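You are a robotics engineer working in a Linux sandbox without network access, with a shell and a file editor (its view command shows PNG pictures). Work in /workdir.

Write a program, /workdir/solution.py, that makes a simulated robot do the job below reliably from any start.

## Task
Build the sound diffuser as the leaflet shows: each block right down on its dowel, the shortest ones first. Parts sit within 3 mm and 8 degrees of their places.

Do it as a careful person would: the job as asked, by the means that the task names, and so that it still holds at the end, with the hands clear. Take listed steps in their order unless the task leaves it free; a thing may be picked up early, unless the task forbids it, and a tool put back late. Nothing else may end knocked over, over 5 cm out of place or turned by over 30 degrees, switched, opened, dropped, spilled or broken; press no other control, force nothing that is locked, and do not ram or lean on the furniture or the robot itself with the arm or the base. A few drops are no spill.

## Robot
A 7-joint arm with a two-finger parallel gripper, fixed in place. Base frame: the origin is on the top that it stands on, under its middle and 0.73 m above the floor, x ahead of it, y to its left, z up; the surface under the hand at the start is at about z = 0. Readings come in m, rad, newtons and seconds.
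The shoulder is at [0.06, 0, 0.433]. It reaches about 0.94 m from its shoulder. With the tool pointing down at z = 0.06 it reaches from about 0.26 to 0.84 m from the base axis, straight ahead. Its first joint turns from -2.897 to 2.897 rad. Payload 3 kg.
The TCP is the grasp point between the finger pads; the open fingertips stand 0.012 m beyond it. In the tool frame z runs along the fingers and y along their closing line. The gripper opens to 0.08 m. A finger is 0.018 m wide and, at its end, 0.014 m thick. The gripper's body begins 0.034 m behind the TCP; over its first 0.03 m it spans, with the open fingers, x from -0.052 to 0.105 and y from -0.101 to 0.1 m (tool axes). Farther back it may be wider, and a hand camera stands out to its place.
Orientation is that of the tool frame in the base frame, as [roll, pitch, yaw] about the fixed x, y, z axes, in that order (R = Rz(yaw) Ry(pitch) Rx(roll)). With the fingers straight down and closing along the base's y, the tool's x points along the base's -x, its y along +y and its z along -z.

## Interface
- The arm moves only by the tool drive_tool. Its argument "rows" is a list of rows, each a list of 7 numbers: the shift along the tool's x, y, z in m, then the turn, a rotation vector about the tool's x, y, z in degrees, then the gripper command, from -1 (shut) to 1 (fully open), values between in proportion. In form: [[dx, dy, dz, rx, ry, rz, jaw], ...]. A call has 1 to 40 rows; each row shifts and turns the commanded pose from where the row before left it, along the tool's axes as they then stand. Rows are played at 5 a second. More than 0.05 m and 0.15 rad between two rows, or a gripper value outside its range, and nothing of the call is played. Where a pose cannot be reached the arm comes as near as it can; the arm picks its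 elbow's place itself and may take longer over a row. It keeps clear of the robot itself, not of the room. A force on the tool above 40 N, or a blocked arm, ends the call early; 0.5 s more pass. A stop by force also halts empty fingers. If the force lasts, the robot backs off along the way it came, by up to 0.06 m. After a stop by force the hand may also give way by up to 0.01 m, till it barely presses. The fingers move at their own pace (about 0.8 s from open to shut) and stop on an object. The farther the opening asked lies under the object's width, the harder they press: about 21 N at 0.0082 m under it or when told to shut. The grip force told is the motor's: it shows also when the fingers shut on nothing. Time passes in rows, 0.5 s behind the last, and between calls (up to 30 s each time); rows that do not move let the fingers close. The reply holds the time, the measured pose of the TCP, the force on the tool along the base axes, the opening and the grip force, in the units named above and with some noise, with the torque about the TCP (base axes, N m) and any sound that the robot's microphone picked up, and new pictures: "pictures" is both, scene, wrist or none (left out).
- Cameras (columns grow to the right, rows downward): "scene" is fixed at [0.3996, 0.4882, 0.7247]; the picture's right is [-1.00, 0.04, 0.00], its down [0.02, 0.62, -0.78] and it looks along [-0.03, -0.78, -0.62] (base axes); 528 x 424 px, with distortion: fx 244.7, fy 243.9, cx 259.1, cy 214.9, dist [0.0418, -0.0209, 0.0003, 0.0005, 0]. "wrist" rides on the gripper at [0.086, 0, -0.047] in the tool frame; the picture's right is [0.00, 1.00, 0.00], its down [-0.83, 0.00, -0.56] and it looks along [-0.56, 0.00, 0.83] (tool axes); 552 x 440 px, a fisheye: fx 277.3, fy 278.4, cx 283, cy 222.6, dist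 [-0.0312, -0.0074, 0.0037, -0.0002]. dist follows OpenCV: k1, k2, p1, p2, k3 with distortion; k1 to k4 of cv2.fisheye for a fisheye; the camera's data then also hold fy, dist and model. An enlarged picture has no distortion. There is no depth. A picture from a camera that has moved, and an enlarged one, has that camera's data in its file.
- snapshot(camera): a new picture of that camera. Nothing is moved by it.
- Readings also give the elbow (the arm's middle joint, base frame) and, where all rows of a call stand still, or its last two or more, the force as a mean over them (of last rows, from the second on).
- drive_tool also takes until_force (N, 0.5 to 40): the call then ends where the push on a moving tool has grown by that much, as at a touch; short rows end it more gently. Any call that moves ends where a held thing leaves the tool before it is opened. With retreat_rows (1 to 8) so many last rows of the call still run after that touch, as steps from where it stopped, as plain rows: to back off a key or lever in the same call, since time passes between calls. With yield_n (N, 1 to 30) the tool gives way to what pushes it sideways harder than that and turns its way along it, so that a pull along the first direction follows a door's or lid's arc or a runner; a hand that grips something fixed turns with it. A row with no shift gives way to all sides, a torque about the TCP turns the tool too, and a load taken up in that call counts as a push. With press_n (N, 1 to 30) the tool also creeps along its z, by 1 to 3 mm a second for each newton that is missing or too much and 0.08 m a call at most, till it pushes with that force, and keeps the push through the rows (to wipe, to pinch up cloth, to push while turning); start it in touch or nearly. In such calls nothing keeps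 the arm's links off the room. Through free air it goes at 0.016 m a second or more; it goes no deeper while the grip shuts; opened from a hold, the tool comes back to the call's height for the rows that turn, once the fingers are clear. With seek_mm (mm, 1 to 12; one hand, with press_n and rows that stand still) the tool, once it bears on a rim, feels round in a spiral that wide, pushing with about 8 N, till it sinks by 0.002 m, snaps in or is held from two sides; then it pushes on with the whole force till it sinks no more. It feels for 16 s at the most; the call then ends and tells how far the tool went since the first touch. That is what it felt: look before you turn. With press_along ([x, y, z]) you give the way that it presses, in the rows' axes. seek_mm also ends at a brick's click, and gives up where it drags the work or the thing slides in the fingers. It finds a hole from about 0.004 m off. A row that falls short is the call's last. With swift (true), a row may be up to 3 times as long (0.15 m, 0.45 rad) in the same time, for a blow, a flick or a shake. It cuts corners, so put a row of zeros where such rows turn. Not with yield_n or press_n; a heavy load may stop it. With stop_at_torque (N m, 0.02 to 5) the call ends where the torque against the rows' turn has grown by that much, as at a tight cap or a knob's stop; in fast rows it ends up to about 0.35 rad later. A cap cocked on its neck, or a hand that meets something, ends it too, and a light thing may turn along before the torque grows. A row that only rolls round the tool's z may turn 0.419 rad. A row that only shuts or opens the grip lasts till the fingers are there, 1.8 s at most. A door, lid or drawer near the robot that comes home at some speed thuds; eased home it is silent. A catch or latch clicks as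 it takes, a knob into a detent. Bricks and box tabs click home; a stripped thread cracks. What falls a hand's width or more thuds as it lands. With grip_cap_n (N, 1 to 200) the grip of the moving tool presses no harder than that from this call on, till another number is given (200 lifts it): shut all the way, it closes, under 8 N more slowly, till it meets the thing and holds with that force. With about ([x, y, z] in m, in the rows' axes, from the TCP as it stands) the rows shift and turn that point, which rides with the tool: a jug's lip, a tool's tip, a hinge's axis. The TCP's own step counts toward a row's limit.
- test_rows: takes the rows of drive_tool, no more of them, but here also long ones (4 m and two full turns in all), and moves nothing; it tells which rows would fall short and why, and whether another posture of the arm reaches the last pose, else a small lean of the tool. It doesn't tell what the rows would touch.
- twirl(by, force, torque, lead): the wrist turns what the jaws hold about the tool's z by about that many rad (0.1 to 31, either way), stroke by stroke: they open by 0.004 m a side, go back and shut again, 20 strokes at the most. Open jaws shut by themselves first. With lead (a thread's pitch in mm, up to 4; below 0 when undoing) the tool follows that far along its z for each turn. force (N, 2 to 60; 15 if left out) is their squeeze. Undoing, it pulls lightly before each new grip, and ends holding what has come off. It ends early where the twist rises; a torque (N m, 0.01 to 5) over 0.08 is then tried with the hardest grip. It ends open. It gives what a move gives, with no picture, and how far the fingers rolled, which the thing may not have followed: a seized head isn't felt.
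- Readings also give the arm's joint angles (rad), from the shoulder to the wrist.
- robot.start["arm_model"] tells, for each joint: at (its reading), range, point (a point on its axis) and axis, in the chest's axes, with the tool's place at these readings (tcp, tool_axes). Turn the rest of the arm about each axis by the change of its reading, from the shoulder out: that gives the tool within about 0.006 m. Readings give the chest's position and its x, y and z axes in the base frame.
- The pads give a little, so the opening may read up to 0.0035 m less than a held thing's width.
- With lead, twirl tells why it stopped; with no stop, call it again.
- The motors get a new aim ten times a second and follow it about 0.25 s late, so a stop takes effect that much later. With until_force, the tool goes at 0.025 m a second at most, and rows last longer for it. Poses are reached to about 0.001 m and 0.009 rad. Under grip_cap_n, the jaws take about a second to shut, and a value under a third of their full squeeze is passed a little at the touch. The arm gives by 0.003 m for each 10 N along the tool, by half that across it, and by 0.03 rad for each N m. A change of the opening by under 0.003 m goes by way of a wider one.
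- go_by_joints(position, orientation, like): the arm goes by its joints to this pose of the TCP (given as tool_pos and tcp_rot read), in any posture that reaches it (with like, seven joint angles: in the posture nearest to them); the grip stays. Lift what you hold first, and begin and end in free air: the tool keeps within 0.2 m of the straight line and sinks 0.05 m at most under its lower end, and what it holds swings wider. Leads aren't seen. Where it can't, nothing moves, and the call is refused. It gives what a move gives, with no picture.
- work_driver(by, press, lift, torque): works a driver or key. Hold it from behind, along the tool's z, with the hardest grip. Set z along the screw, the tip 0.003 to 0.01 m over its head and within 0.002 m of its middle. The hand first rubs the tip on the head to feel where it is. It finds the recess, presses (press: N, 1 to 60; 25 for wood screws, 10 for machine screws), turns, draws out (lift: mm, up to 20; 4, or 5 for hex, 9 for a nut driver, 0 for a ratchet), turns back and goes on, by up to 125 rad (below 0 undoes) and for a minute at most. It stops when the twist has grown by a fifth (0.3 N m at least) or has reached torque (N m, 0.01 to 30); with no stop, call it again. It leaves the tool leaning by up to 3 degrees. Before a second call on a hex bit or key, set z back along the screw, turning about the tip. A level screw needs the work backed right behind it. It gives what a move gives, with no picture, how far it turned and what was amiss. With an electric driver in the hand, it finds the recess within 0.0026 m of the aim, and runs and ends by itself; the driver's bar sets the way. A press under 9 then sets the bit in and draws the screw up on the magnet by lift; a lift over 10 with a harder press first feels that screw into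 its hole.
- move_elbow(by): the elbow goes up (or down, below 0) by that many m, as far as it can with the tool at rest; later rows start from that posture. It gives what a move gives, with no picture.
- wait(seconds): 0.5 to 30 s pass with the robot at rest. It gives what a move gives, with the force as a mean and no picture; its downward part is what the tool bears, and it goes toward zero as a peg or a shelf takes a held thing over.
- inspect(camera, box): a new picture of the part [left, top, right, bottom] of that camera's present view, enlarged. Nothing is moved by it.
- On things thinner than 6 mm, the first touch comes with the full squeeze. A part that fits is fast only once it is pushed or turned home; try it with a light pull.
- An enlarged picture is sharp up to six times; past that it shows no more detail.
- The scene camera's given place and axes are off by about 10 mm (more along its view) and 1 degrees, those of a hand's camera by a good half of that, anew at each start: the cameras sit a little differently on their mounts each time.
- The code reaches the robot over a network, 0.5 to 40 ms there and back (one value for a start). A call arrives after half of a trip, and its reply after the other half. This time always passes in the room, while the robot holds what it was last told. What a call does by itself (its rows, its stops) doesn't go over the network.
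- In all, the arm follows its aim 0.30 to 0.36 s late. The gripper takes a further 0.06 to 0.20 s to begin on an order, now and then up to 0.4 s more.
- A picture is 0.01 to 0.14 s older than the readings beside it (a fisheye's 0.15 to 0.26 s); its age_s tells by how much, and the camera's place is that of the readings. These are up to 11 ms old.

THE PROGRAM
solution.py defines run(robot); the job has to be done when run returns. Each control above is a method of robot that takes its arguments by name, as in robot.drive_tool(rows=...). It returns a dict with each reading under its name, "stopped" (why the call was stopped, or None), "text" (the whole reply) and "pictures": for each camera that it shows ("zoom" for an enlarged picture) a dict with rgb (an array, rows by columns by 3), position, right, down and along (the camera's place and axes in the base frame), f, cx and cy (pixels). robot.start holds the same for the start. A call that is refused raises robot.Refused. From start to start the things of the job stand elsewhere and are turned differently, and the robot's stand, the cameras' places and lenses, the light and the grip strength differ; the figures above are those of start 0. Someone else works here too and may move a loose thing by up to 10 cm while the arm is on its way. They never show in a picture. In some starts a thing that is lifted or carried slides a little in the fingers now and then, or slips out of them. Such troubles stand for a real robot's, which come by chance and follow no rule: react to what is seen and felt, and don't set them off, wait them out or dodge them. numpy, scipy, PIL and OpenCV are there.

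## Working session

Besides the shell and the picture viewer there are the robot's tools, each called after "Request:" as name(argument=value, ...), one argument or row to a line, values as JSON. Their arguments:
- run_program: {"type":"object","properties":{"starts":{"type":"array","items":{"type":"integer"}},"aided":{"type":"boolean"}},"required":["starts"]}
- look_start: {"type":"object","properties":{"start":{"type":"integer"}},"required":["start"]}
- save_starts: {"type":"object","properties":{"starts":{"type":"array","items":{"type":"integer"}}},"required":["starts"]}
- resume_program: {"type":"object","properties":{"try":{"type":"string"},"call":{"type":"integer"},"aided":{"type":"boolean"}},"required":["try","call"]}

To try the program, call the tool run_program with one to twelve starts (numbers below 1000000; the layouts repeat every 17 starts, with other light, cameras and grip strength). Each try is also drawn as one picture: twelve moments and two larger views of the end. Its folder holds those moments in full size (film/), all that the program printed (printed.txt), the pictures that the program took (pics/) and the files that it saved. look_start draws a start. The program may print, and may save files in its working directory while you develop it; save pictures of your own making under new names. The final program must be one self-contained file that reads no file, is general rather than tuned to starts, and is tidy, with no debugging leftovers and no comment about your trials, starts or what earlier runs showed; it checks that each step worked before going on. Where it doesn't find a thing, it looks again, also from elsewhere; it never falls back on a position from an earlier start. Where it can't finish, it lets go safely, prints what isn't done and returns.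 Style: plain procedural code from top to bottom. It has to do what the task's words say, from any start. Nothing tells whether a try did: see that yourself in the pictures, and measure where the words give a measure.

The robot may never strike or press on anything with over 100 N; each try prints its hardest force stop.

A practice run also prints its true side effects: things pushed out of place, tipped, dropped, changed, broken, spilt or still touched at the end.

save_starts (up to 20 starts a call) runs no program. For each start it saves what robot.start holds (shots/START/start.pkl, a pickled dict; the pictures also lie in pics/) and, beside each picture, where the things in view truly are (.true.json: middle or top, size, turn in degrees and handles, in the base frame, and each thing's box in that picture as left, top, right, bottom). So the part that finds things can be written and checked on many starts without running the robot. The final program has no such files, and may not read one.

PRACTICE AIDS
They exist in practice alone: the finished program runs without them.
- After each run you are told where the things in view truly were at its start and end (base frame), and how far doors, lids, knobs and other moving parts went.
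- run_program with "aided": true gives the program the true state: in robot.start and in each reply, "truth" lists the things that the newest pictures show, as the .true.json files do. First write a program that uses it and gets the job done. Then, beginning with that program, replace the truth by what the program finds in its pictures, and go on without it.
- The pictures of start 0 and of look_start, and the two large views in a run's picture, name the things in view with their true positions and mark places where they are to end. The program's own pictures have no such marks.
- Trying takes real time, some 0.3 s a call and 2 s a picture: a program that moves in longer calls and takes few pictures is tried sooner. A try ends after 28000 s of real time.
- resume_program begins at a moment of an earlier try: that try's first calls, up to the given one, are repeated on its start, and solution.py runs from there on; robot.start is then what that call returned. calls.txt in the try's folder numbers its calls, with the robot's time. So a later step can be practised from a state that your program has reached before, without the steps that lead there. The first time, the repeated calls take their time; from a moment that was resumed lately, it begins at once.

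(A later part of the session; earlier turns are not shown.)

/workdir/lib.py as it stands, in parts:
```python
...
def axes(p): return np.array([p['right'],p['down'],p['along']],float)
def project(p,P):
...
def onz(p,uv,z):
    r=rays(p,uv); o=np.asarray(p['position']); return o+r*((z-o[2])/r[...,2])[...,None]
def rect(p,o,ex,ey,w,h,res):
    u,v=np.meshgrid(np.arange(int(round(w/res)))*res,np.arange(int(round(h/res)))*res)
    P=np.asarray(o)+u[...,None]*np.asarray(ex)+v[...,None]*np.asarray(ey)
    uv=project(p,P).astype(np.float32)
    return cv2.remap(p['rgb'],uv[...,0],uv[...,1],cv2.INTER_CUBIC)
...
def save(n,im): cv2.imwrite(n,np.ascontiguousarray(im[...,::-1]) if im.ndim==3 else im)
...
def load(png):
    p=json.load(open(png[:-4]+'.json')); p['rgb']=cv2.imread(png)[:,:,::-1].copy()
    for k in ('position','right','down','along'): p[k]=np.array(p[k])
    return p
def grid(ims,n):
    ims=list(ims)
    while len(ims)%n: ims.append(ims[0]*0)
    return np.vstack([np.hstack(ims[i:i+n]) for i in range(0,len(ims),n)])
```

```bash
cd /workdir && ls && cat lib.py head.py kin.py head2.py head3.py && cat solution.py | tail -60
```

```text
head.py
head2.py
head3.py
kin.py
lay.py
lib.py
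mont.py
pics
runs
shots
solution.py
start0
v
import pickle,cv2,numpy as np,json
def axes(p): return np.array([p['right'],p['down'],p['along']],float)
def project(p,P):
    P=np.asarray(P,float); c=(P-np.asarray(p['position']))@axes(p).T
    m=p.get('model'); fy=p.get('fy',p['f']); d=p.get('dist')
    if m=='fisheye':
        r=np.hypot(c[...,0],c[...,1])+1e-12; th=np.arctan2(r,c[...,2]); t2=th*th
        td=th*(1+t2*(d[0]+t2*(d[1]+t2*(d[2]+t2*d[3]))))
        x=c[...,0]/r*td; y=c[...,1]/r*td
    else:
        z=np.maximum(c[...,2],1e-6); x=c[...,0]/z; y=c[...,1]/z
        if d is not None and m=='radial':
            r2=np.minimum(x*x+y*y,2.5); k=1+r2*(d[0]+r2*(d[1]+r2*d[4]))
            x,y=x*k+2*d[2]*x*y+d[3]*(r2+2*x*x), y*k+d[2]*(r2+2*y*y)+2*d[3]*x*y
    return np.stack([p['f']*x+p['cx'],fy*y+p['cy']],-1)
def rays(p,uv):
    uv=np.asarray(uv,float); fy=p.get('fy',p['f']); d=p.get('dist'); m=p.get('model')
    x=(uv[...,0]-p['cx'])/p['f']; y=(uv[...,1]-p['cy'])/fy
    if m=='fisheye':
        td=np.hypot(x,y)+1e-12; th=td.copy()
        for _ in range(12):
            t2=th*th; th=td/(1+t2*(d[0]+t2*(d[1]+t2*(d[2]+t2*d[3]))))
        c=np.stack([x/td*np.sin(th),y/td*np.sin(th),np.cos(th)],-1)
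    else:
        if d is not None and m=='radial':
            x0,y0=x,y
            for _ in range(12):
                r2=x*x+y*y;k=1+r2*(d[0]+r2*(d[1]+r2*d[4]))
                x,y=(x0-2*d[2]*x*y-d[3]*(r2+2*x*x))/k,(y0-d[2]*(r2+2*y*y)-2*d[3]*x*y)/k
        c=np.stack([x,y,np.ones_like(x)],-1); c/=np.linalg.norm(c,axis=-1,keepdims=True)
    return c@axes(p)
def onz(p,uv,z):
    r=rays(p,uv); o=np.asarray(p['position']); return o+r*((z-o[2])/r[...,2])[...,None]
def rect(p,o,ex,ey,w,h,res):
    u,v=np.meshgrid(np.arange(int(round(w/res)))*res,np.arange(int(round(h/res)))*res)
    P=np.asarray(o)+u[...,None]*np.asarray(ex)+v[...,None]*np.asarray(ey)
    uv=project(p,P).astype(np.float32)
    return cv2.remap(p['rgb'],uv[...,0],uv[...,1],cv2.INTER_CUBIC)
def start(i): return pickle.load(open(f'/workdir/shots/{i}/start.pkl','rb'))
def save(n,im): cv2.imwrite(n,np.ascontiguousarray(im[...,::-1]) if im.ndim==3 else im)
def tri(obs):
    A=np.zeros((3,3));b=np.zeros(3)
    for p,uv in obs:
        r=rays(p,uv);M=np.eye(3)-np.outer(r,r);A+=M;b+=M@p['position']
    return np.linalg.solve(A,b)
def load(png):
    p=json.load(open(png[:-4]+'.json')); p['rgb']=cv2.imread(png)[:,:,::-1].copy()
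    for k in ('position','right','down','along'): p[k]=np.array(p[k])
    return p
def grid(ims,n):
    ims=list(ims)
    while len(ims)%n: ims.append(ims[0]*0)
    return np.vstack([np.hstack(ims[i:i+n]) for i in range(0,len(ims),n)])
import numpy as np, pickle, cv2
from scipy.spatial.transform import Rotation as Rot
U=np.array([1,1,0])/2**.5;N=np.array([1,-1,0])/2**.5;Z=np.array([0,0,1.])
S={}
def pose():
    r=S['r']; return np.array(r['tool_pos']),Rot.from_euler('xyz',r['tcp_rot']).as_matrix()
def down(xdeg,tilt=0):
    a=np.radians(xdeg); x=np.array([np.cos(a),np.sin(a),0]); z=-Z
    return np.column_stack([x,np.cross(z,x),z])@Rot.from_rotvec([0,np.radians(tilt),0]).as_matrix()
def rows_to(p0,R0,p,R,jaw,step=0.035,turn=0.12):
    rv=Rot.from_matrix(R0.T@R).as_rotvec(); d=np.asarray(p)-p0
    n=max(1,int(np.ceil(max(np.linalg.norm(d)/step,np.linalg.norm(rv)/turn))))
    rows=[]
    for i in range(n):
        Ri=R0@Rot.from_rotvec(rv*i/n).as_matrix()
        rows.append([float(v) for v in (*(Ri.T@d/n),*np.degrees(rv/n),jaw)])
    return rows
def show(tag=''):
    r=S['r']; print(tag,'t',r['t'],'pos',r['tool_pos'],'rot',r['tcp_rot'],'F',r['force'],'w',r['gripper_width'],'q',r['joint angles'],'STOP' if r['stopped'] else '',r['stopped'] or '')
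def move(robot,p,R,jaw=1,step=0.035,**k):
    p0,R0=pose(); rows=rows_to(p0,R0,p,R,jaw,step)+[[0,0,0,0,0,0,jaw]]*2
    S['r']=robot.drive_tool(rows=rows,**k); p1,R1=pose()
    show('move err %s %.2f'%(np.round((p1-p)*1000,1),np.degrees(Rot.from_matrix(R1.T@R).magnitude())))
    return S['r']
import numpy as np
from scipy.spatial.transform import Rotation as Rot
ARM={}
def set_arm(st):
    m=st['arm_model']; c=np.array(st['chest position'])
    ARM.update(at=np.array(m['at']),lim=np.array(m['range']),pt=np.array(m['point'])+c,ax=np.array([a/np.linalg.norm(a) for a in np.array(m['axis'])]),tcp=np.array(m['tcp'])+c,R=Rot.from_matrix(np.array(m['tool_axes']).T).as_matrix())
def rod(a,t):
    K=np.array([[0,-a[2],a[1]],[a[2],0,-a[0]],[-a[1],a[0],0]]); return np.eye(3)+np.sin(t)*K+(1-np.cos(t))*K@K
def fk(q):
    R=np.eye(3);t=np.zeros(3);P=[];A=[]
    for i in range(7):
        P.append(R@ARM['pt'][i]+t);A.append(R@ARM['ax'][i])
        Ri=rod(ARM['ax'][i],q[i]-ARM['at'][i]); t=t+R@(ARM['pt'][i]-Ri@ARM['pt'][i]); R=R@Ri
    return R@ARM['tcp']+t,R@ARM['R'],np.array(P),np.array(A)
def ik(p,R,q0,fix=None,it=60):
    q=np.array(q0,float); free=[i for i in range(7) if i!=fix]
    for _ in range(it):
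        t,Rt,P,A=fk(q); e=np.r_[p-t,0.3*Rot.from_matrix(R@Rt.T).as_rotvec()]
        if np.linalg.norm(e)<1e-5: return q
        J=np.vstack([np.cross(A,t-P).T,0.3*A.T])[:,free]
        d=J.T@np.linalg.solve(J@J.T+1e-5*np.eye(6),e); q[free]+=d*min(1,0.4/np.abs(d).max())
    return None
def margin(q): return np.minimum(q-ARM['lim'][:,0],ARM['lim'][:,1]-q)
def planar(p,R,q3=0.0):
    a=np.arctan2(p[1],p[0]-0.06); q=np.array([a,0.0,0,2.6,0,0.5,0.])
    q[6]=a-np.arctan2(-R[1,0],-R[0,0]); q[6]=(q[6]+3.93)%(2*np.pi)-3.93
    for v in np.linspace(0,q3,int(abs(q3)/0.2)+1):
        q[2]=v; q=ik(np.array(p),R,q,2)
        if q is None: return None
    return q
def joints(robot,p,R,like=None):
    like=planar(p,R) if like is None else like
    try:
        S['r']=robot.go_by_joints(position=[float(v) for v in p],orientation=[float(v) for v in Rot.from_matrix(R).as_euler('xyz')],like=[float(v) for v in like])
        show('joints like %s'%np.round(like,2))
    except robot.Refused as e: print('refused',e)
np.set_printoptions(precision=2,suppress=True,linewidth=200)
def extra(r): return [k for k in r if k not in ('stopped','text','t','tool_pos','tcp_rot','force','mean force','ft_torque','gripper_width','finger_force','joint angles','elbow',"joints allow a turn about the tool's z of",'chest position','chest axes','pictures','truth')]
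def step(robot,d,jaw=1,n=1,still=2,**k):
    p0,R0=pose(); rows=[[float(v) for v in (*(R0.T@np.array(d)/1000/n),0,0,0,jaw)]]*n+[[0,0,0,0,0,0,jaw]]*still
    r=S['r']=robot.drive_tool(rows=rows,**k); p1,R1=pose()
    print('step',np.array(d),'got',(p1-p0)*1000,'z %.1f'%(p1[2]*1000),'F',r.get('mean force'),(r['stopped'] or '')[:60],[(k,r[k]) for k in extra(r)])
def thing(name,near=None):
    ts=[t for t in S['r']['truth'] if name in t['name']]
    if near is not None: ts.sort(key=lambda t:np.linalg.norm(np.array(t['centre'][:2])-near[:2]))
    return ts[0] if ts else None
def show(tag=''):
    r=S['r']
    if r['stopped'] or extra(r): print(tag,r['t'],r['stopped'],[(k,r[k]) for k in extra(r)])
def carry_plate(robot):
    S['r']=robot.start; set_arm(robot.start)
    move(robot,(0.2,-0.27,0.36),down(150))
    C=np.array([0.159,-0.185,0]); R=down(90,22)
    joints(robot,C+[0.02,-0.08,0.2],R)
    move(robot,C+[0,-0.03,0.12],R)
    move(robot,C+[0,0,0.06],R,step=0.01)
    move(robot,C+[0,0,0.0435],R,step=0.003)
    S['r']=robot.drive_tool(rows=[[0,0,0,0,0,0,-1]]*3)
    p,R=pose()
    r=move(robot,p+[0,0,0.018],R,jaw=-1,step=0.003)
    def P(u,n,zb): return U*u+N*n+Z*(p[2]-0.009+zb)
    for u,n,zb,a in ((-0.035,0.26,0.027,90),(-0.035,0.27,0.027,112),(-0.04,0.287,0.027,135),(-0.04,0.287,0.115,135),(-0.03,0.27,0.12,135),(0.05,0.26,0.12,135),(0.2,0.25,0.12,160),(0.32,0.17,0.12,180),(0.46,0.03,0.1,180),(0.46,0.03,0.005,180)):
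        r=move(robot,P(u,n,zb),down(a,22),jaw=-1,step=0.012)
    r=move(robot,P(0.46,0.03,-0.005),down(180,22),jaw=-1,step=0.0007,until_force=2)
    S['r']=robot.drive_tool(rows=[[0,0,0,0,0,0,1]]*3)
    r=move(robot,P(0.46,0.03,0.12),down(225,10),pictures='wrist'); print(thing('plate'))
        J=np.vstack([np.cross(A,t-P).T,0.3*A.T])[:,free]
        d=J.T@np.linalg.solve(J@J.T+1e-5*np.eye(6),e); q[free]+=d*min(1,0.4/np.abs(d).max())
    return None
def margin(q): return np.minimum(q-ARM['lim'][:,0],ARM['lim'][:,1]-q)
def planar(p,R,q3=0.0):
    a=np.arctan2(p[1],p[0]-0.06); q=np.array([a,0.0,0,2.6,0,0.5,0.])
    q[6]=a-np.arctan2(-R[1,0],-R[0,0]); q[6]=(q[6]+3.93)%(2*np.pi)-3.93
    for v in np.linspace(0,q3,int(abs(q3)/0.2)+1):
        q[2]=v; q=ik(np.array(p),R,q,2)
        if q is None: return None
    return q
def joints(robot,p,R,like=None):
    like=planar(p,R) if like is None else like
    try:
        S['r']=robot.go_by_joints(position=[float(v) for v in p],orientation=[float(v) for v in Rot.from_matrix(R).as_euler('xyz')],like=[float(v) for v in like])
        show('joints like %s'%np.round(like,2))
    except robot.Refused as e: print('refused',e)
np.set_printoptions(precision=2,suppress=True,linewidth=200)
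def extra(r): return [k for k in r if k not in ('stopped','text','t','tool_pos','tcp_rot','force','mean force','ft_torque','gripper_width','finger_force','joint angles','elbow',"joints allow a turn about the tool's z of",'chest position','chest axes','pictures','truth')]
def step(robot,d,jaw=1,n=1,still=2,**k):
    p0,R0=pose(); rows=[[float(v) for v in (*(R0.T@np.array(d)/1000/n),0,0,0,jaw)]]*n+[[0,0,0,0,0,0,jaw]]*still
    r=S['r']=robot.drive_tool(rows=rows,**k); p1,R1=pose()
    print('step',np.array(d),'got',(p1-p0)*1000,'z %.1f'%(p1[2]*1000),'F',r.get('mean force'),(r['stopped'] or '')[:60],[(k,r[k]) for k in extra(r)])
def thing(name,near=None):
    ts=[t for t in S['r']['truth'] if name in t['name']]
    if near is not None: ts.sort(key=lambda t:np.linalg.norm(np.array(t['centre'][:2])-near[:2]))
    return ts[0] if ts else None
def show(tag=''):
    r=S['r']
    if r['stopped'] or extra(r): print(tag,r['t'],r['stopped'],[(k,r[k]) for k in extra(r)])
def carry_plate(robot):
    S['r']=robot.start; set_arm(robot.start)
    move(robot,(0.2,-0.27,0.36),down(150))
    C=np.array([0.159,-0.185,0]); R=down(90,22)
    joints(robot,C+[0.02,-0.08,0.2],R)
    move(robot,C+[0,-0.03,0.12],R)
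    move(robot,C+[0,0,0.06],R,step=0.01)
    move(robot,C+[0,0,0.0435],R,step=0.003)
    S['r']=robot.drive_tool(rows=[[0,0,0,0,0,0,-1]]*3)
    p,R=pose()
    r=move(robot,p+[0,0,0.018],R,jaw=-1,step=0.003)
    def P(u,n,zb): return U*u+N*n+Z*(p[2]-0.009+zb)
    for u,n,zb,a in ((-0.035,0.26,0.027,90),(-0.035,0.27,0.027,112),(-0.04,0.287,0.027,135),(-0.04,0.287,0.115,135),(-0.03,0.27,0.12,135),(0.05,0.26,0.12,135),(0.2,0.25,0.12,160),(0.32,0.17,0.12,180),(0.46,0.03,0.1,180),(0.46,0.03,0.005,180)):
        r=move(robot,P(u,n,zb),down(a,22),jaw=-1,step=0.012)
    r=move(robot,P(0.46,0.03,-0.005),down(180,22),jaw=-1,step=0.0007,until_force=2)
    S['r']=robot.drive_tool(rows=[[0,0,0,0,0,0,1]]*3)
    r=move(robot,P(0.46,0.03,0.12),down(225,10),pictures='wrist'); print(thing('plate'))
def polar(az,r,z,lean,spin=0):
    a=np.radians(az); return np.array([0.06+r*np.cos(a),r*np.sin(a),z]),down(az+180,lean)@Rot.from_rotvec([0,0,np.radians(spin)]).as_matrix()
def run(robot):
    S['r']=robot.start; set_arm(robot.start); out=[robot.start]
    p,_=pose(); az=np.degrees(np.arctan2(p[1],p[0]-0.06))
    move(robot,*polar(az,0.24,max(p[2],0.3),20))
    print(S['r']['joint angles']); joints(robot,*polar(az,0.24,0.3,20)); print(S['r']['t'],S['r']['joint angles'])
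    while az>-100:
        az=max(az-50,-115); joints(robot,*polar(az,0.24,0.28,20))
    for k in [(-115,0.24,0.28,20),(-85,0.24,0.28,20),(-60,0.24,0.28,20,50),(-55,0.24,0.28,20),(-50,0.24,0.28,20,-50),(-25,0.24,0.28,20),(5,0.24,0.28,20),(40,0.24,0.28,20),(45,0.42,0.28,20)]:
        joints(robot,*polar(*k)); r=robot.snapshot(camera='wrist'); out.append({**S['r'],**r})
    r=robot.snapshot(camera='scene'); out.append({**S['r'],**r})
    pickle.dump(out,open('survey.pkl','wb')); print(r.keys())
```

View /workdir/start0/pics/000_scene.png

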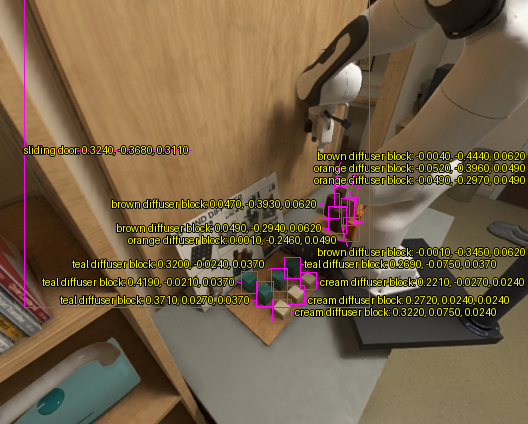

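```bash
cd /workdir && cat > t1.py <<'E'
from lib import *
d=pickle.load(open('runs/010_start1/survey.pkl','rb'))
ims=[x['pictures']['wrist']['rgb'] for x in d[1:10]]
save('v/s1.png',grid(ims,3))
print(d[1].keys()); print({k:v for k,v in d[1]['pictures']['wrist'].items() if k!='rgb'})
print(d[0]['text'][:1500])
for t in d[4]['truth']: print(t)
E
python t1.py
```

```text
dict_keys(['stopped', 'text', 't', 'tool_pos', 'tcp_rot', 'force', 'ft_torque', 'gripper_width', 'finger_force', 'joint angles', 'elbow', 'chest position', 'chest axes', 'truth', 'pictures', 'taken'])
{'position': array([-0.0141, -0.1583,  0.3543]), 'right': array([ 9.077e-01, -4.197e-01, -2.000e-04]), 'down': array([-0.4063, -0.879 ,  0.2494]), 'along': array([-0.1049, -0.2263, -0.9684]), 'f': 277.3, 'cx': 283.0, 'cy': 222.6, 'fy': 278.4, 'dist': array([-0.0312, -0.0074,  0.0037, -0.0002]), 'model': 'fisheye', 'age_s': 0.246}
t: 0.0
tool_pos: [0.3838, -0.1428, 0.2919]
tcp_rot: [-3.141, 0.0, 3.141]
force: [-0.4, -0.2, 0.4]
ft_torque: [0.0, -0.01, -0.01]
gripper_width: 0.0803
finger_force: 0.1
joint angles: [-0.412, -0.346, -0.003, 2.848, -0.002, 0.639, -0.414]
elbow: [0.034, 0.0135, 0.7564]
chest position: [0.0001, -0.0, 0.4331]
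chest axes: [[1.0, 0.0002, 0.0], [-0.0002, 1.0, 0.0], [0.0, 0.0, 1.0]]
{'name': 'cream diffuser block', 'centre': [0.322, 0.075, 0.024], 'size': [0.038, 0.038, 0.03], 'yaw': -132.0, 'tilt': 0, 'foot_top_z': [0.009, 0.039]}
{'name': 'cream diffuser block', 'centre': [0.272, 0.024, 0.024], 'size': [0.038, 0.038, 0.03], 'yaw': -136.0, 'tilt': 0, 'foot_top_z': [0.009, 0.039]}
{'name': 'cream diffuser block', 'centre': [0.221, -0.027, 0.024], 'size': [0.038, 0.038, 0.03], 'yaw': -138.0, 'tilt': 0, 'foot_top_z': [0.009, 0.039]}
{'name': 'teal diffuser block', 'centre': [0.371, 0.027, 0.037], 'size': [0.038, 0.038, 0.055], 'yaw': -139.0, 'tilt': 0, 'foot_top_z': [0.009, 0.064]}
{'name': 'teal diffuser block', 'centre': [0.32, -0.024, 0.037], 'size': [0.038, 0.038, 0.055], 'yaw': -130.0, 'tilt': 0, 'foot_top_z': [0.009, 0.064]}
{'name': 'teal diffuser block', 'centre': [0.269, -0.075, 0.037], 'size': [0.038, 0.038, 0.055], 'yaw': -133.0, 'tilt': 0, 'foot_top_z': [0.009, 0.064]}
{'name': 'teal diffuser block', 'centre': [0.419, -0.021, 0.037], 'size': [0.038, 0.038, 0.055], 'yaw': -137.0, 'tilt': 0, 'foot_top_z': [0.009, 0.064]}
{'name': 'orange diffuser block', 'centre': [-0.119, -0.366, 0.049], 'size': [0.038, 0.038, 0.08], 'yaw': 59.0, 'tilt': 0, 'foot_top_z': [0.009, 0.089]}
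{'name': 'orange diffuser block', 'centre': [-0.049, -0.297, 0.049], 'size': [0.038, 0.038, 0.08], 'yaw': -132.0, 'tilt': 0, 'foot_top_z': [0.009, 0.089]}
{'name': 'orange diffuser block', 'centre': [0.001, -0.246, 0.049], 'size': [0.038, 0.038, 0.08], 'yaw': -140.0, 'tilt': 0, 'foot_top_z': [0.009, 0.089]}
{'name': 'orange diffuser block', 'centre': [-0.052, -0.396, 0.049], 'size': [0.038, 0.038, 0.08], 'yaw': -137.0, 'tilt': 0, 'foot_top_z': [0.009, 0.089]}
{'name': 'brown diffuser block', 'centre': [-0.001, -0.345, 0.062], 'size': [0.038, 0.038, 0.105], 'yaw': -134.0, 'tilt': 0, 'foot_top_z': [0.009, 0.114]}
{'name': 'brown diffuser block', 'centre': [0.05, -0.294, 0.062], 'size': [0.038, 0.038, 0.105], 'yaw': -137.0, 'tilt': 0, 'foot_top_z': [0.009, 0.114]}
{'name': 'brown diffuser block', 'centre': [0.0, -0.461, 0.062], 'size': [0.038, 0.038, 0.105], 'yaw': -28.0, 'tilt': 0, 'foot_top_z': [0.009, 0.114]}
{'name': 'brown diffuser block', 'centre': [0.047, -0.393, 0.062], 'size': [0.038, 0.038, 0.105], 'yaw': -137.0, 'tilt': 0, 'foot_top_z': [0.009, 0.114]}
{'name': 'sliding door', 'centre': [0.325, -0.368, 0.311], 'handles': [[-0.032, -0.647, 0.295]], 'moves': 'slides', 'axis': [0.71, 0.71, 0.0], 'now': 0.97, 'shut_open': [0.0, 0.97]}
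```

View /workdir/v/s1.png

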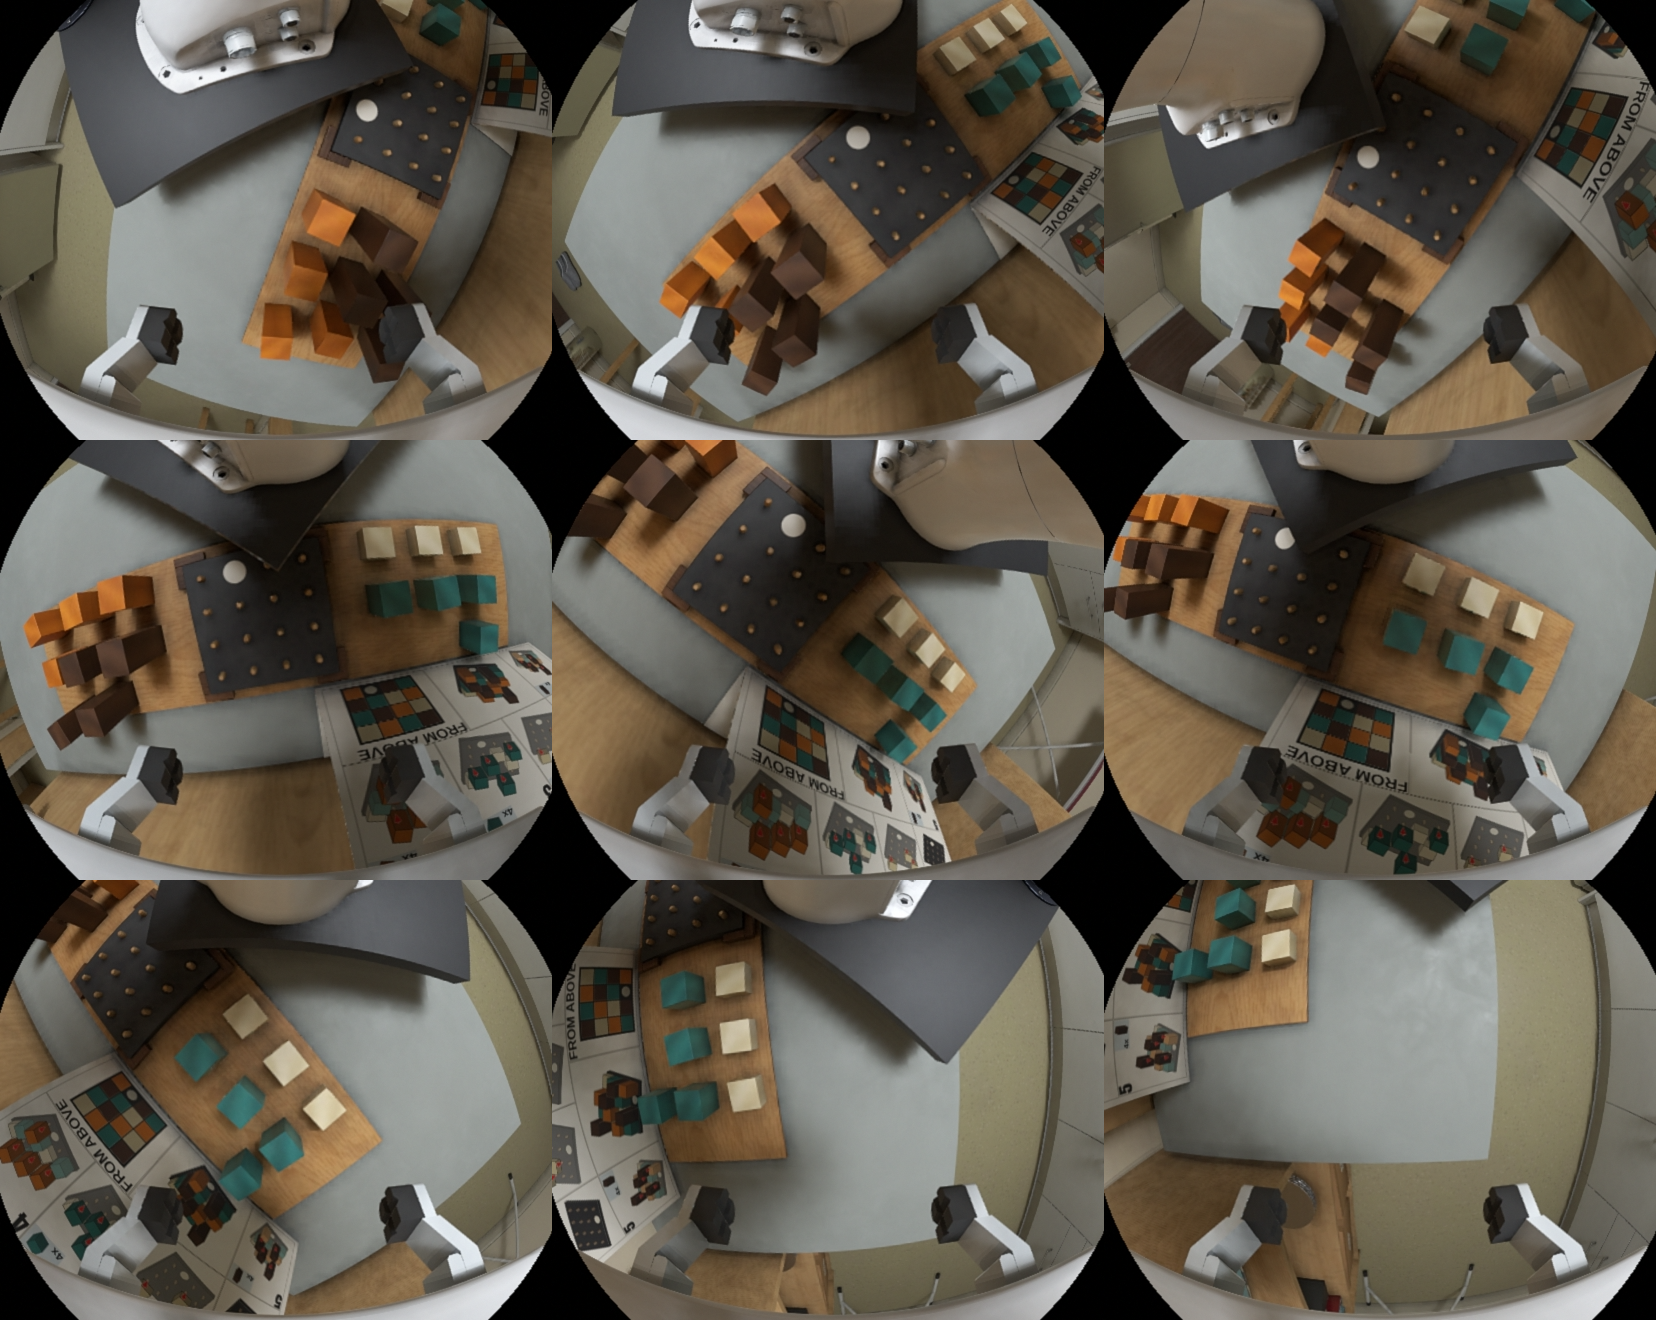

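```bash
cd /workdir && cat > t2.py <<'E'
from lib import *
from scipy.optimize import least_squares
from scipy.spatial.transform import Rotation as Rot
from scipy.ndimage import map_coordinates
np.set_printoptions(precision=2,suppress=True,linewidth=200)
def corr(p,d):
    A=axes(p); q=dict(p); q['position']=p['position']+d[:3]@A; A=Rot.from_rotvec(d[3:6]).as_matrix()@A
    q['right'],q['down'],q['along']=A; return q
U=np.array([1,1,0])/2**.5;N=np.array([1,-1,0])/2**.5
D=np.array([0.159,-0.185,0.027])-0.06*N-0.02*U
def dot_edges(p):
    c=D.copy()
    im=rect(p,c-[0.03,0.03,0],[1,0,0],[0,1,0],0.06,0.06,0.0005).astype(float).min(2)
    m=(im>0.5*(np.percentile(im,97)+np.percentile(im,30))).astype(np.uint8)
    n,l,st,ce=cv2.connectedComponentsWithStats(m)
    if n<2: return None
    k=1+st[1:,4].argmax(); r=np.sqrt(st[k,4]/np.pi)*0.0005
    if abs(r-0.014)>0.002: return None
    c[:2]+=ce[k]*0.0005-0.03
    a=np.linspace(0,2*np.pi,48,endpoint=False); dirs=np.c_[np.cos(a),np.sin(a),0*a]; s=np.linspace(0.009,0.019,41)
    uv=project(p,c+dirs[:,None]*s[None,:,None]); g=p['rgb'].astype(float).mean(2)
    pr=map_coordinates(g,[uv[...,1],uv[...,0]],order=3)
    hi=np.median(pr[:,:4]); lo=np.median(pr[:,-4:])
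    rr=s[0]+np.clip((pr-lo)/(hi-lo),0,1).sum(1)*(s[1]-s[0])-(s[1]-s[0])/2
    return project(p,c+dirs*rr[:,None])
cal={}
for s in (1,2,3,4,7,8,10,13,15,22,23,26):
    d=pickle.load(open(f'runs/010_start{s}/survey.pkl','rb'))
    obs=[(x['pictures']['wrist'],dot_edges(x['pictures']['wrist'])) for x in d[1:7]]
    obs=[o for o in obs if o[1] is not None]
    def res(x):
        out=[]
        for p,uv in obs:
            P=onz(corr(p,x[:6]),uv,0.027); out.append((np.linalg.norm(P[:,:2]-x[6:8],axis=1)-x[8])/0.0005)
        return np.r_[np.concatenate(out),x[:3]/0.004,x[3:6]/0.008]
    r=least_squares(res,np.r_[np.zeros(6),D[:2],0.014],loss='soft_l1',x_scale=0.001)
    x=r.x; cal[s]=x[:6]
    print(s,len(obs),'t',x[:3]*1000,'r',np.degrees(x[3:6]),'dot',(x[6:8]-D[:2])*1000,'rad %.2f'%(x[8]*1000),'rms %.2f'%(np.median(np.abs(r.fun))*0.5*1.48), 'sd',np.sqrt(np.diag(np.linalg.inv(r.jac.T@r.jac)))[:8]*1000)
pickle.dump(cal,open('cal0.pkl','wb'))
E
python t2.py
```

```text
1 6 t [1.04 3.96 4.57] r [-0.32 -0.48 -0.18] dot [0.16 0.18] rad 13.17 rms 0.61 sd [1.04 2.28 1.   7.34 3.16 1.66 0.2  0.13]
2 6 t [3.75 3.97 9.77] r [-0.71  0.04 -0.11] dot [0.41 0.2 ] rad 13.12 rms 0.60 sd [0.96 2.75 1.19 9.   3.05 1.61 0.23 0.14]
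3 6 t [ 2.9  -0.38 15.76] r [ 0.   -0.09  0.19] dot [-1.48 -0.78] rad 13.28 rms 0.60 sd [0.86 1.74 0.77 5.76 2.69 1.56 0.19 0.14]
4 6 t [ 2.19  4.43 -6.08] r [-1.51 -0.48  0.35] dot [-0.95  0.36] rad 13.30 rms 0.49 sd [0.95 2.89 1.18 8.96 2.99 1.41 0.22 0.14]
7 6 t [2.24 2.4  5.08] r [-1.22  0.39  0.43] dot [-0.32 -0.2 ] rad 13.16 rms 0.57 sd [0.94 2.6  1.11 8.42 2.95 1.54 0.2  0.14]
8 6 t [ 1.94  0.11 -1.88] r [-0.22 -0.27  0.23] dot [-0.82  0.21] rad 13.22 rms 0.49 sd [0.92 1.91 0.79 5.98 2.74 1.43 0.17 0.13]
10 6 t [ 2.61 -0.41  0.97] r [-0.57 -0.25  0.46] dot [-0.83 -1.1 ] rad 13.26 rms 0.48 sd [0.91 2.2  0.89 6.96 2.78 1.46 0.19 0.13]
13 6 t [-7.27 18.37 -1.67] r [-2.85 -0.78  0.34] dot [ 0.99 -1.4 ] rad 13.39 rms 0.62 sd [ 1.12  3.49  1.75 11.26  3.46  1.64  0.24  0.13]
15 6 t [-6.54 -1.54  7.25] r [ 0.02 -1.03  0.33] dot [-0.69 -0.88] rad 13.17 rms 0.47 sd [0.86 1.79 0.79 5.78 2.66 1.37 0.18 0.13]
22 6 t [-3.94  9.22 -4.79] r [-2.28 -0.01 -0.13] dot [ 0.28 -0.94] rad 13.39 rms 0.58 sd [ 0.99  3.45  1.52 10.86  3.14  1.5   0.25  0.13]
23 6 t [-2.81  7.96  7.31] r [-1.67 -0.56 -0.98] dot [-0.75 -1.12] rad 13.25 rms 0.58 sd [ 1.03  3.17  1.45 10.43  3.26  1.56  0.23  0.13]
26 6 t [ 2.47 10.71  0.59] r [-1.57  0.3  -0.22] dot [-1.17 -0.66] rad 13.25 rms 0.55 sd [0.94 3.12 1.33 9.86 3.01 1.51 0.23 0.14]
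```

```bash
cd /workdir && cat >> t2.py <<'E'
    if s in (1,13):
        ims=[]
        for p,uv in obs:
            q=corr(p,x[:6]); P=onz(q,uv,0.027); e=P[:,:2]-x[6:8]
            print((e.mean(0)*1000), np.round((np.linalg.norm(e,axis=1)-x[8])[::3]*1000,1))
            ims.append(rect(q,np.r_[x[6:8]-0.025,0.027],[1,0,0],[0,1,0],0.05,0.05,0.0002))
        save(f'v/dot{s}.png',grid(ims,6))
E
sed -i 's/^pickle.dump.*$//' t2.py; python t2.py | head -24
```

```text
1 6 t [1.04 3.96 4.57] r [-0.32 -0.48 -0.18] dot [0.16 0.18] rad 13.17 rms 0.61 sd [1.04 2.28 1.   7.34 3.16 1.66 0.2  0.13]
[-0.24  0.24] [ 0.4  0.3 -0.1 -0.7 -0.8 -0.4  0.2  0.9  0.8  0.5  0.  -0.4 -0.7 -0.7 -0.5 -0.3]
[0.96 0.52] [ 1.5  1.6  1.1  0.4 -0.1 -0.2 -0.2 -0.1 -0.4 -0.4 -0.6 -0.5 -0.3  0.1  0.6  1. ]
[0.01 0.09] [ 0.3 -0.  -0.3 -0.4 -0.5 -0.4  0.1  0.4  0.4  0.1 -0.  -0.4 -0.4 -0.3 -0.3  0.2]
[-0.13 -0.1 ] [ 0.4 -0.2 -0.5 -0.7 -0.8 -0.5  0.   0.5  0.8  0.7  0.7  0.3  0.2  0.2  0.3  0.2]
[0.12 0.3 ] [ 0.8  0.5 -0.1 -0.3 -0.4 -0.2  0.3  0.5  0.7  0.5  0.4 -0.1 -0.2 -0.   0.1  0.5]
[0.07 0.7 ] [ 0.7  0.9  0.9 -1.  -1.8 -1.1  1.2  1.   0.6 -0.1 -0.7 -1.2 -1.4 -1.4 -0.8  0. ]
2 6 t [3.75 3.97 9.77] r [-0.71  0.04 -0.11] dot [0.41 0.2 ] rad 13.12 rms 0.60 sd [0.96 2.75 1.19 9.   3.05 1.61 0.23 0.14]
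3 6 t [ 2.9  -0.38 15.76] r [ 0.   -0.09  0.19] dot [-1.48 -0.78] rad 13.28 rms 0.60 sd [0.86 1.74 0.77 5.76 2.69 1.56 0.19 0.14]
4 6 t [ 2.19  4.43 -6.08] r [-1.51 -0.48  0.35] dot [-0.95  0.36] rad 13.30 rms 0.49 sd [0.95 2.89 1.18 8.96 2.99 1.41 0.22 0.14]
7 6 t [2.24 2.4  5.08] r [-1.22  0.39  0.43] dot [-0.32 -0.2 ] rad 13.16 rms 0.57 sd [0.94 2.6  1.11 8.42 2.95 1.54 0.2  0.14]
8 6 t [ 1.94  0.11 -1.88] r [-0.22 -0.27  0.23] dot [-0.82  0.21] rad 13.22 rms 0.49 sd [0.92 1.91 0.79 5.98 2.74 1.43 0.17 0.13]
10 6 t [ 2.61 -0.41  0.97] r [-0.57 -0.25  0.46] dot [-0.83 -1.1 ] rad 13.26 rms 0.48 sd [0.91 2.2  0.89 6.96 2.78 1.46 0.19 0.13]
13 6 t [-7.27 18.37 -1.67] r [-2.85 -0.78  0.34] dot [ 0.99 -1.4 ] rad 13.39 rms 0.62 sd [ 1.12  3.49  1.75 11.26  3.46  1.64  0.24  0.13]
[-0.45  0.65] [ 0.2  0.3 -0.  -0.3 -0.6 -0.4  0.5  1.2  1.2  0.7  0.2 -0.6 -1.  -1.2 -0.9 -0.4]
[1.67 0.26] [ 2.1  2.   1.4  0.5 -0.2 -0.7 -0.9 -0.9 -1.  -1.  -0.7 -0.3  0.1  0.6  1.4  1.8]
[-0.02  0.36] [-0.  -0.  -0.2 -0.3 -0.3 -0.3  0.1  0.4  0.5  0.3  0.1 -0.2 -0.3 -0.2 -0.1 -0. ]
[-0.05  0.1 ] [ 0.3 -0.1 -0.3 -0.5 -0.5 -0.2  0.2  0.5  0.6  0.4  0.2  0.  -0.2 -0.4  0.   0.4]
[-0.01 -0.05] [ 0.5  0.2 -0.3 -0.5 -0.5 -0.3  0.4  0.5  0.6  0.5  0.4  0.1 -0.1  0.1  0.3  0.4]
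[0.2  0.54] [ 0.6  0.6  0.4 -1.  -1.5 -0.8  0.7  0.6  0.4 -0.2 -0.4 -1.  -1.1 -0.8 -0.4  0.4]
15 6 t [-6.54 -1.54  7.25] r [ 0.02 -1.03  0.33] dot [-0.69 -0.88] rad 13.17 rms 0.47 sd [0.86 1.79 0.79 5.78 2.66 1.37 0.18 0.13]
22 6 t [-3.94  9.22 -4.79] r [-2.28 -0.01 -0.13] dot [ 0.28 -0.94] rad 13.39 rms 0.58 sd [ 0.99  3.45  1.52 10.86  3.14  1.5   0.25  0.13]
23 6 t [-2.81  7.96  7.31] r [-1.67 -0.56 -0.98] dot [-0.75 -1.12] rad 13.25 rms 0.58 sd [ 1.03  3.17  1.45 10.43  3.26  1.56  0.23  0.13]
26 6 t [ 2.47 10.71  0.59] r [-1.57  0.3  -0.22] dot [-1.17 -0.66] rad 13.25 rms 0.55 sd [0.94 3.12 1.33 9.86 3.01 1.51 0.23 0.14]
```

View /workdir/v/dot1.png

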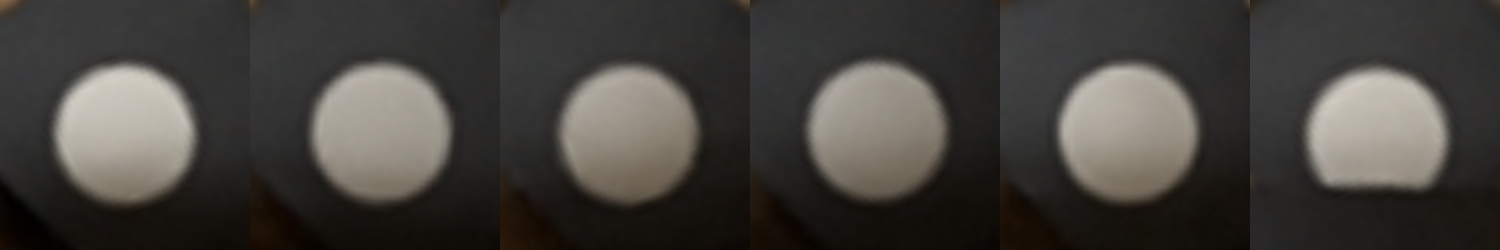

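```bash
mkdir -p /workdir/src && cd /workdir && cat > t3.py <<'E'
from lib import *
import glob
d=pickle.load(open('runs/010_start1/survey.pkl','rb'))
a=d[7]['pictures']['wrist']['rgb'][80:330,150:380]; b=d[1]['pictures']['wrist']['rgb'][150:400,220:450]
save('v/a.png',cv2.resize(np.hstack([a,b]),None,fx=3.4,fy=3.4,interpolation=cv2.INTER_CUBIC))
ims=[]
for s in (2,3,4,7,8,10,13,15,22,23,26,1):
    d=pickle.load(open(f'runs/010_start{s}/survey.pkl','rb')); ims.append(d[2]['pictures']['wrist']['rgb'][:400,60:500])
save('v/b.png',grid(ims,4))
E
python t3.py
```

```text
(no output)
```

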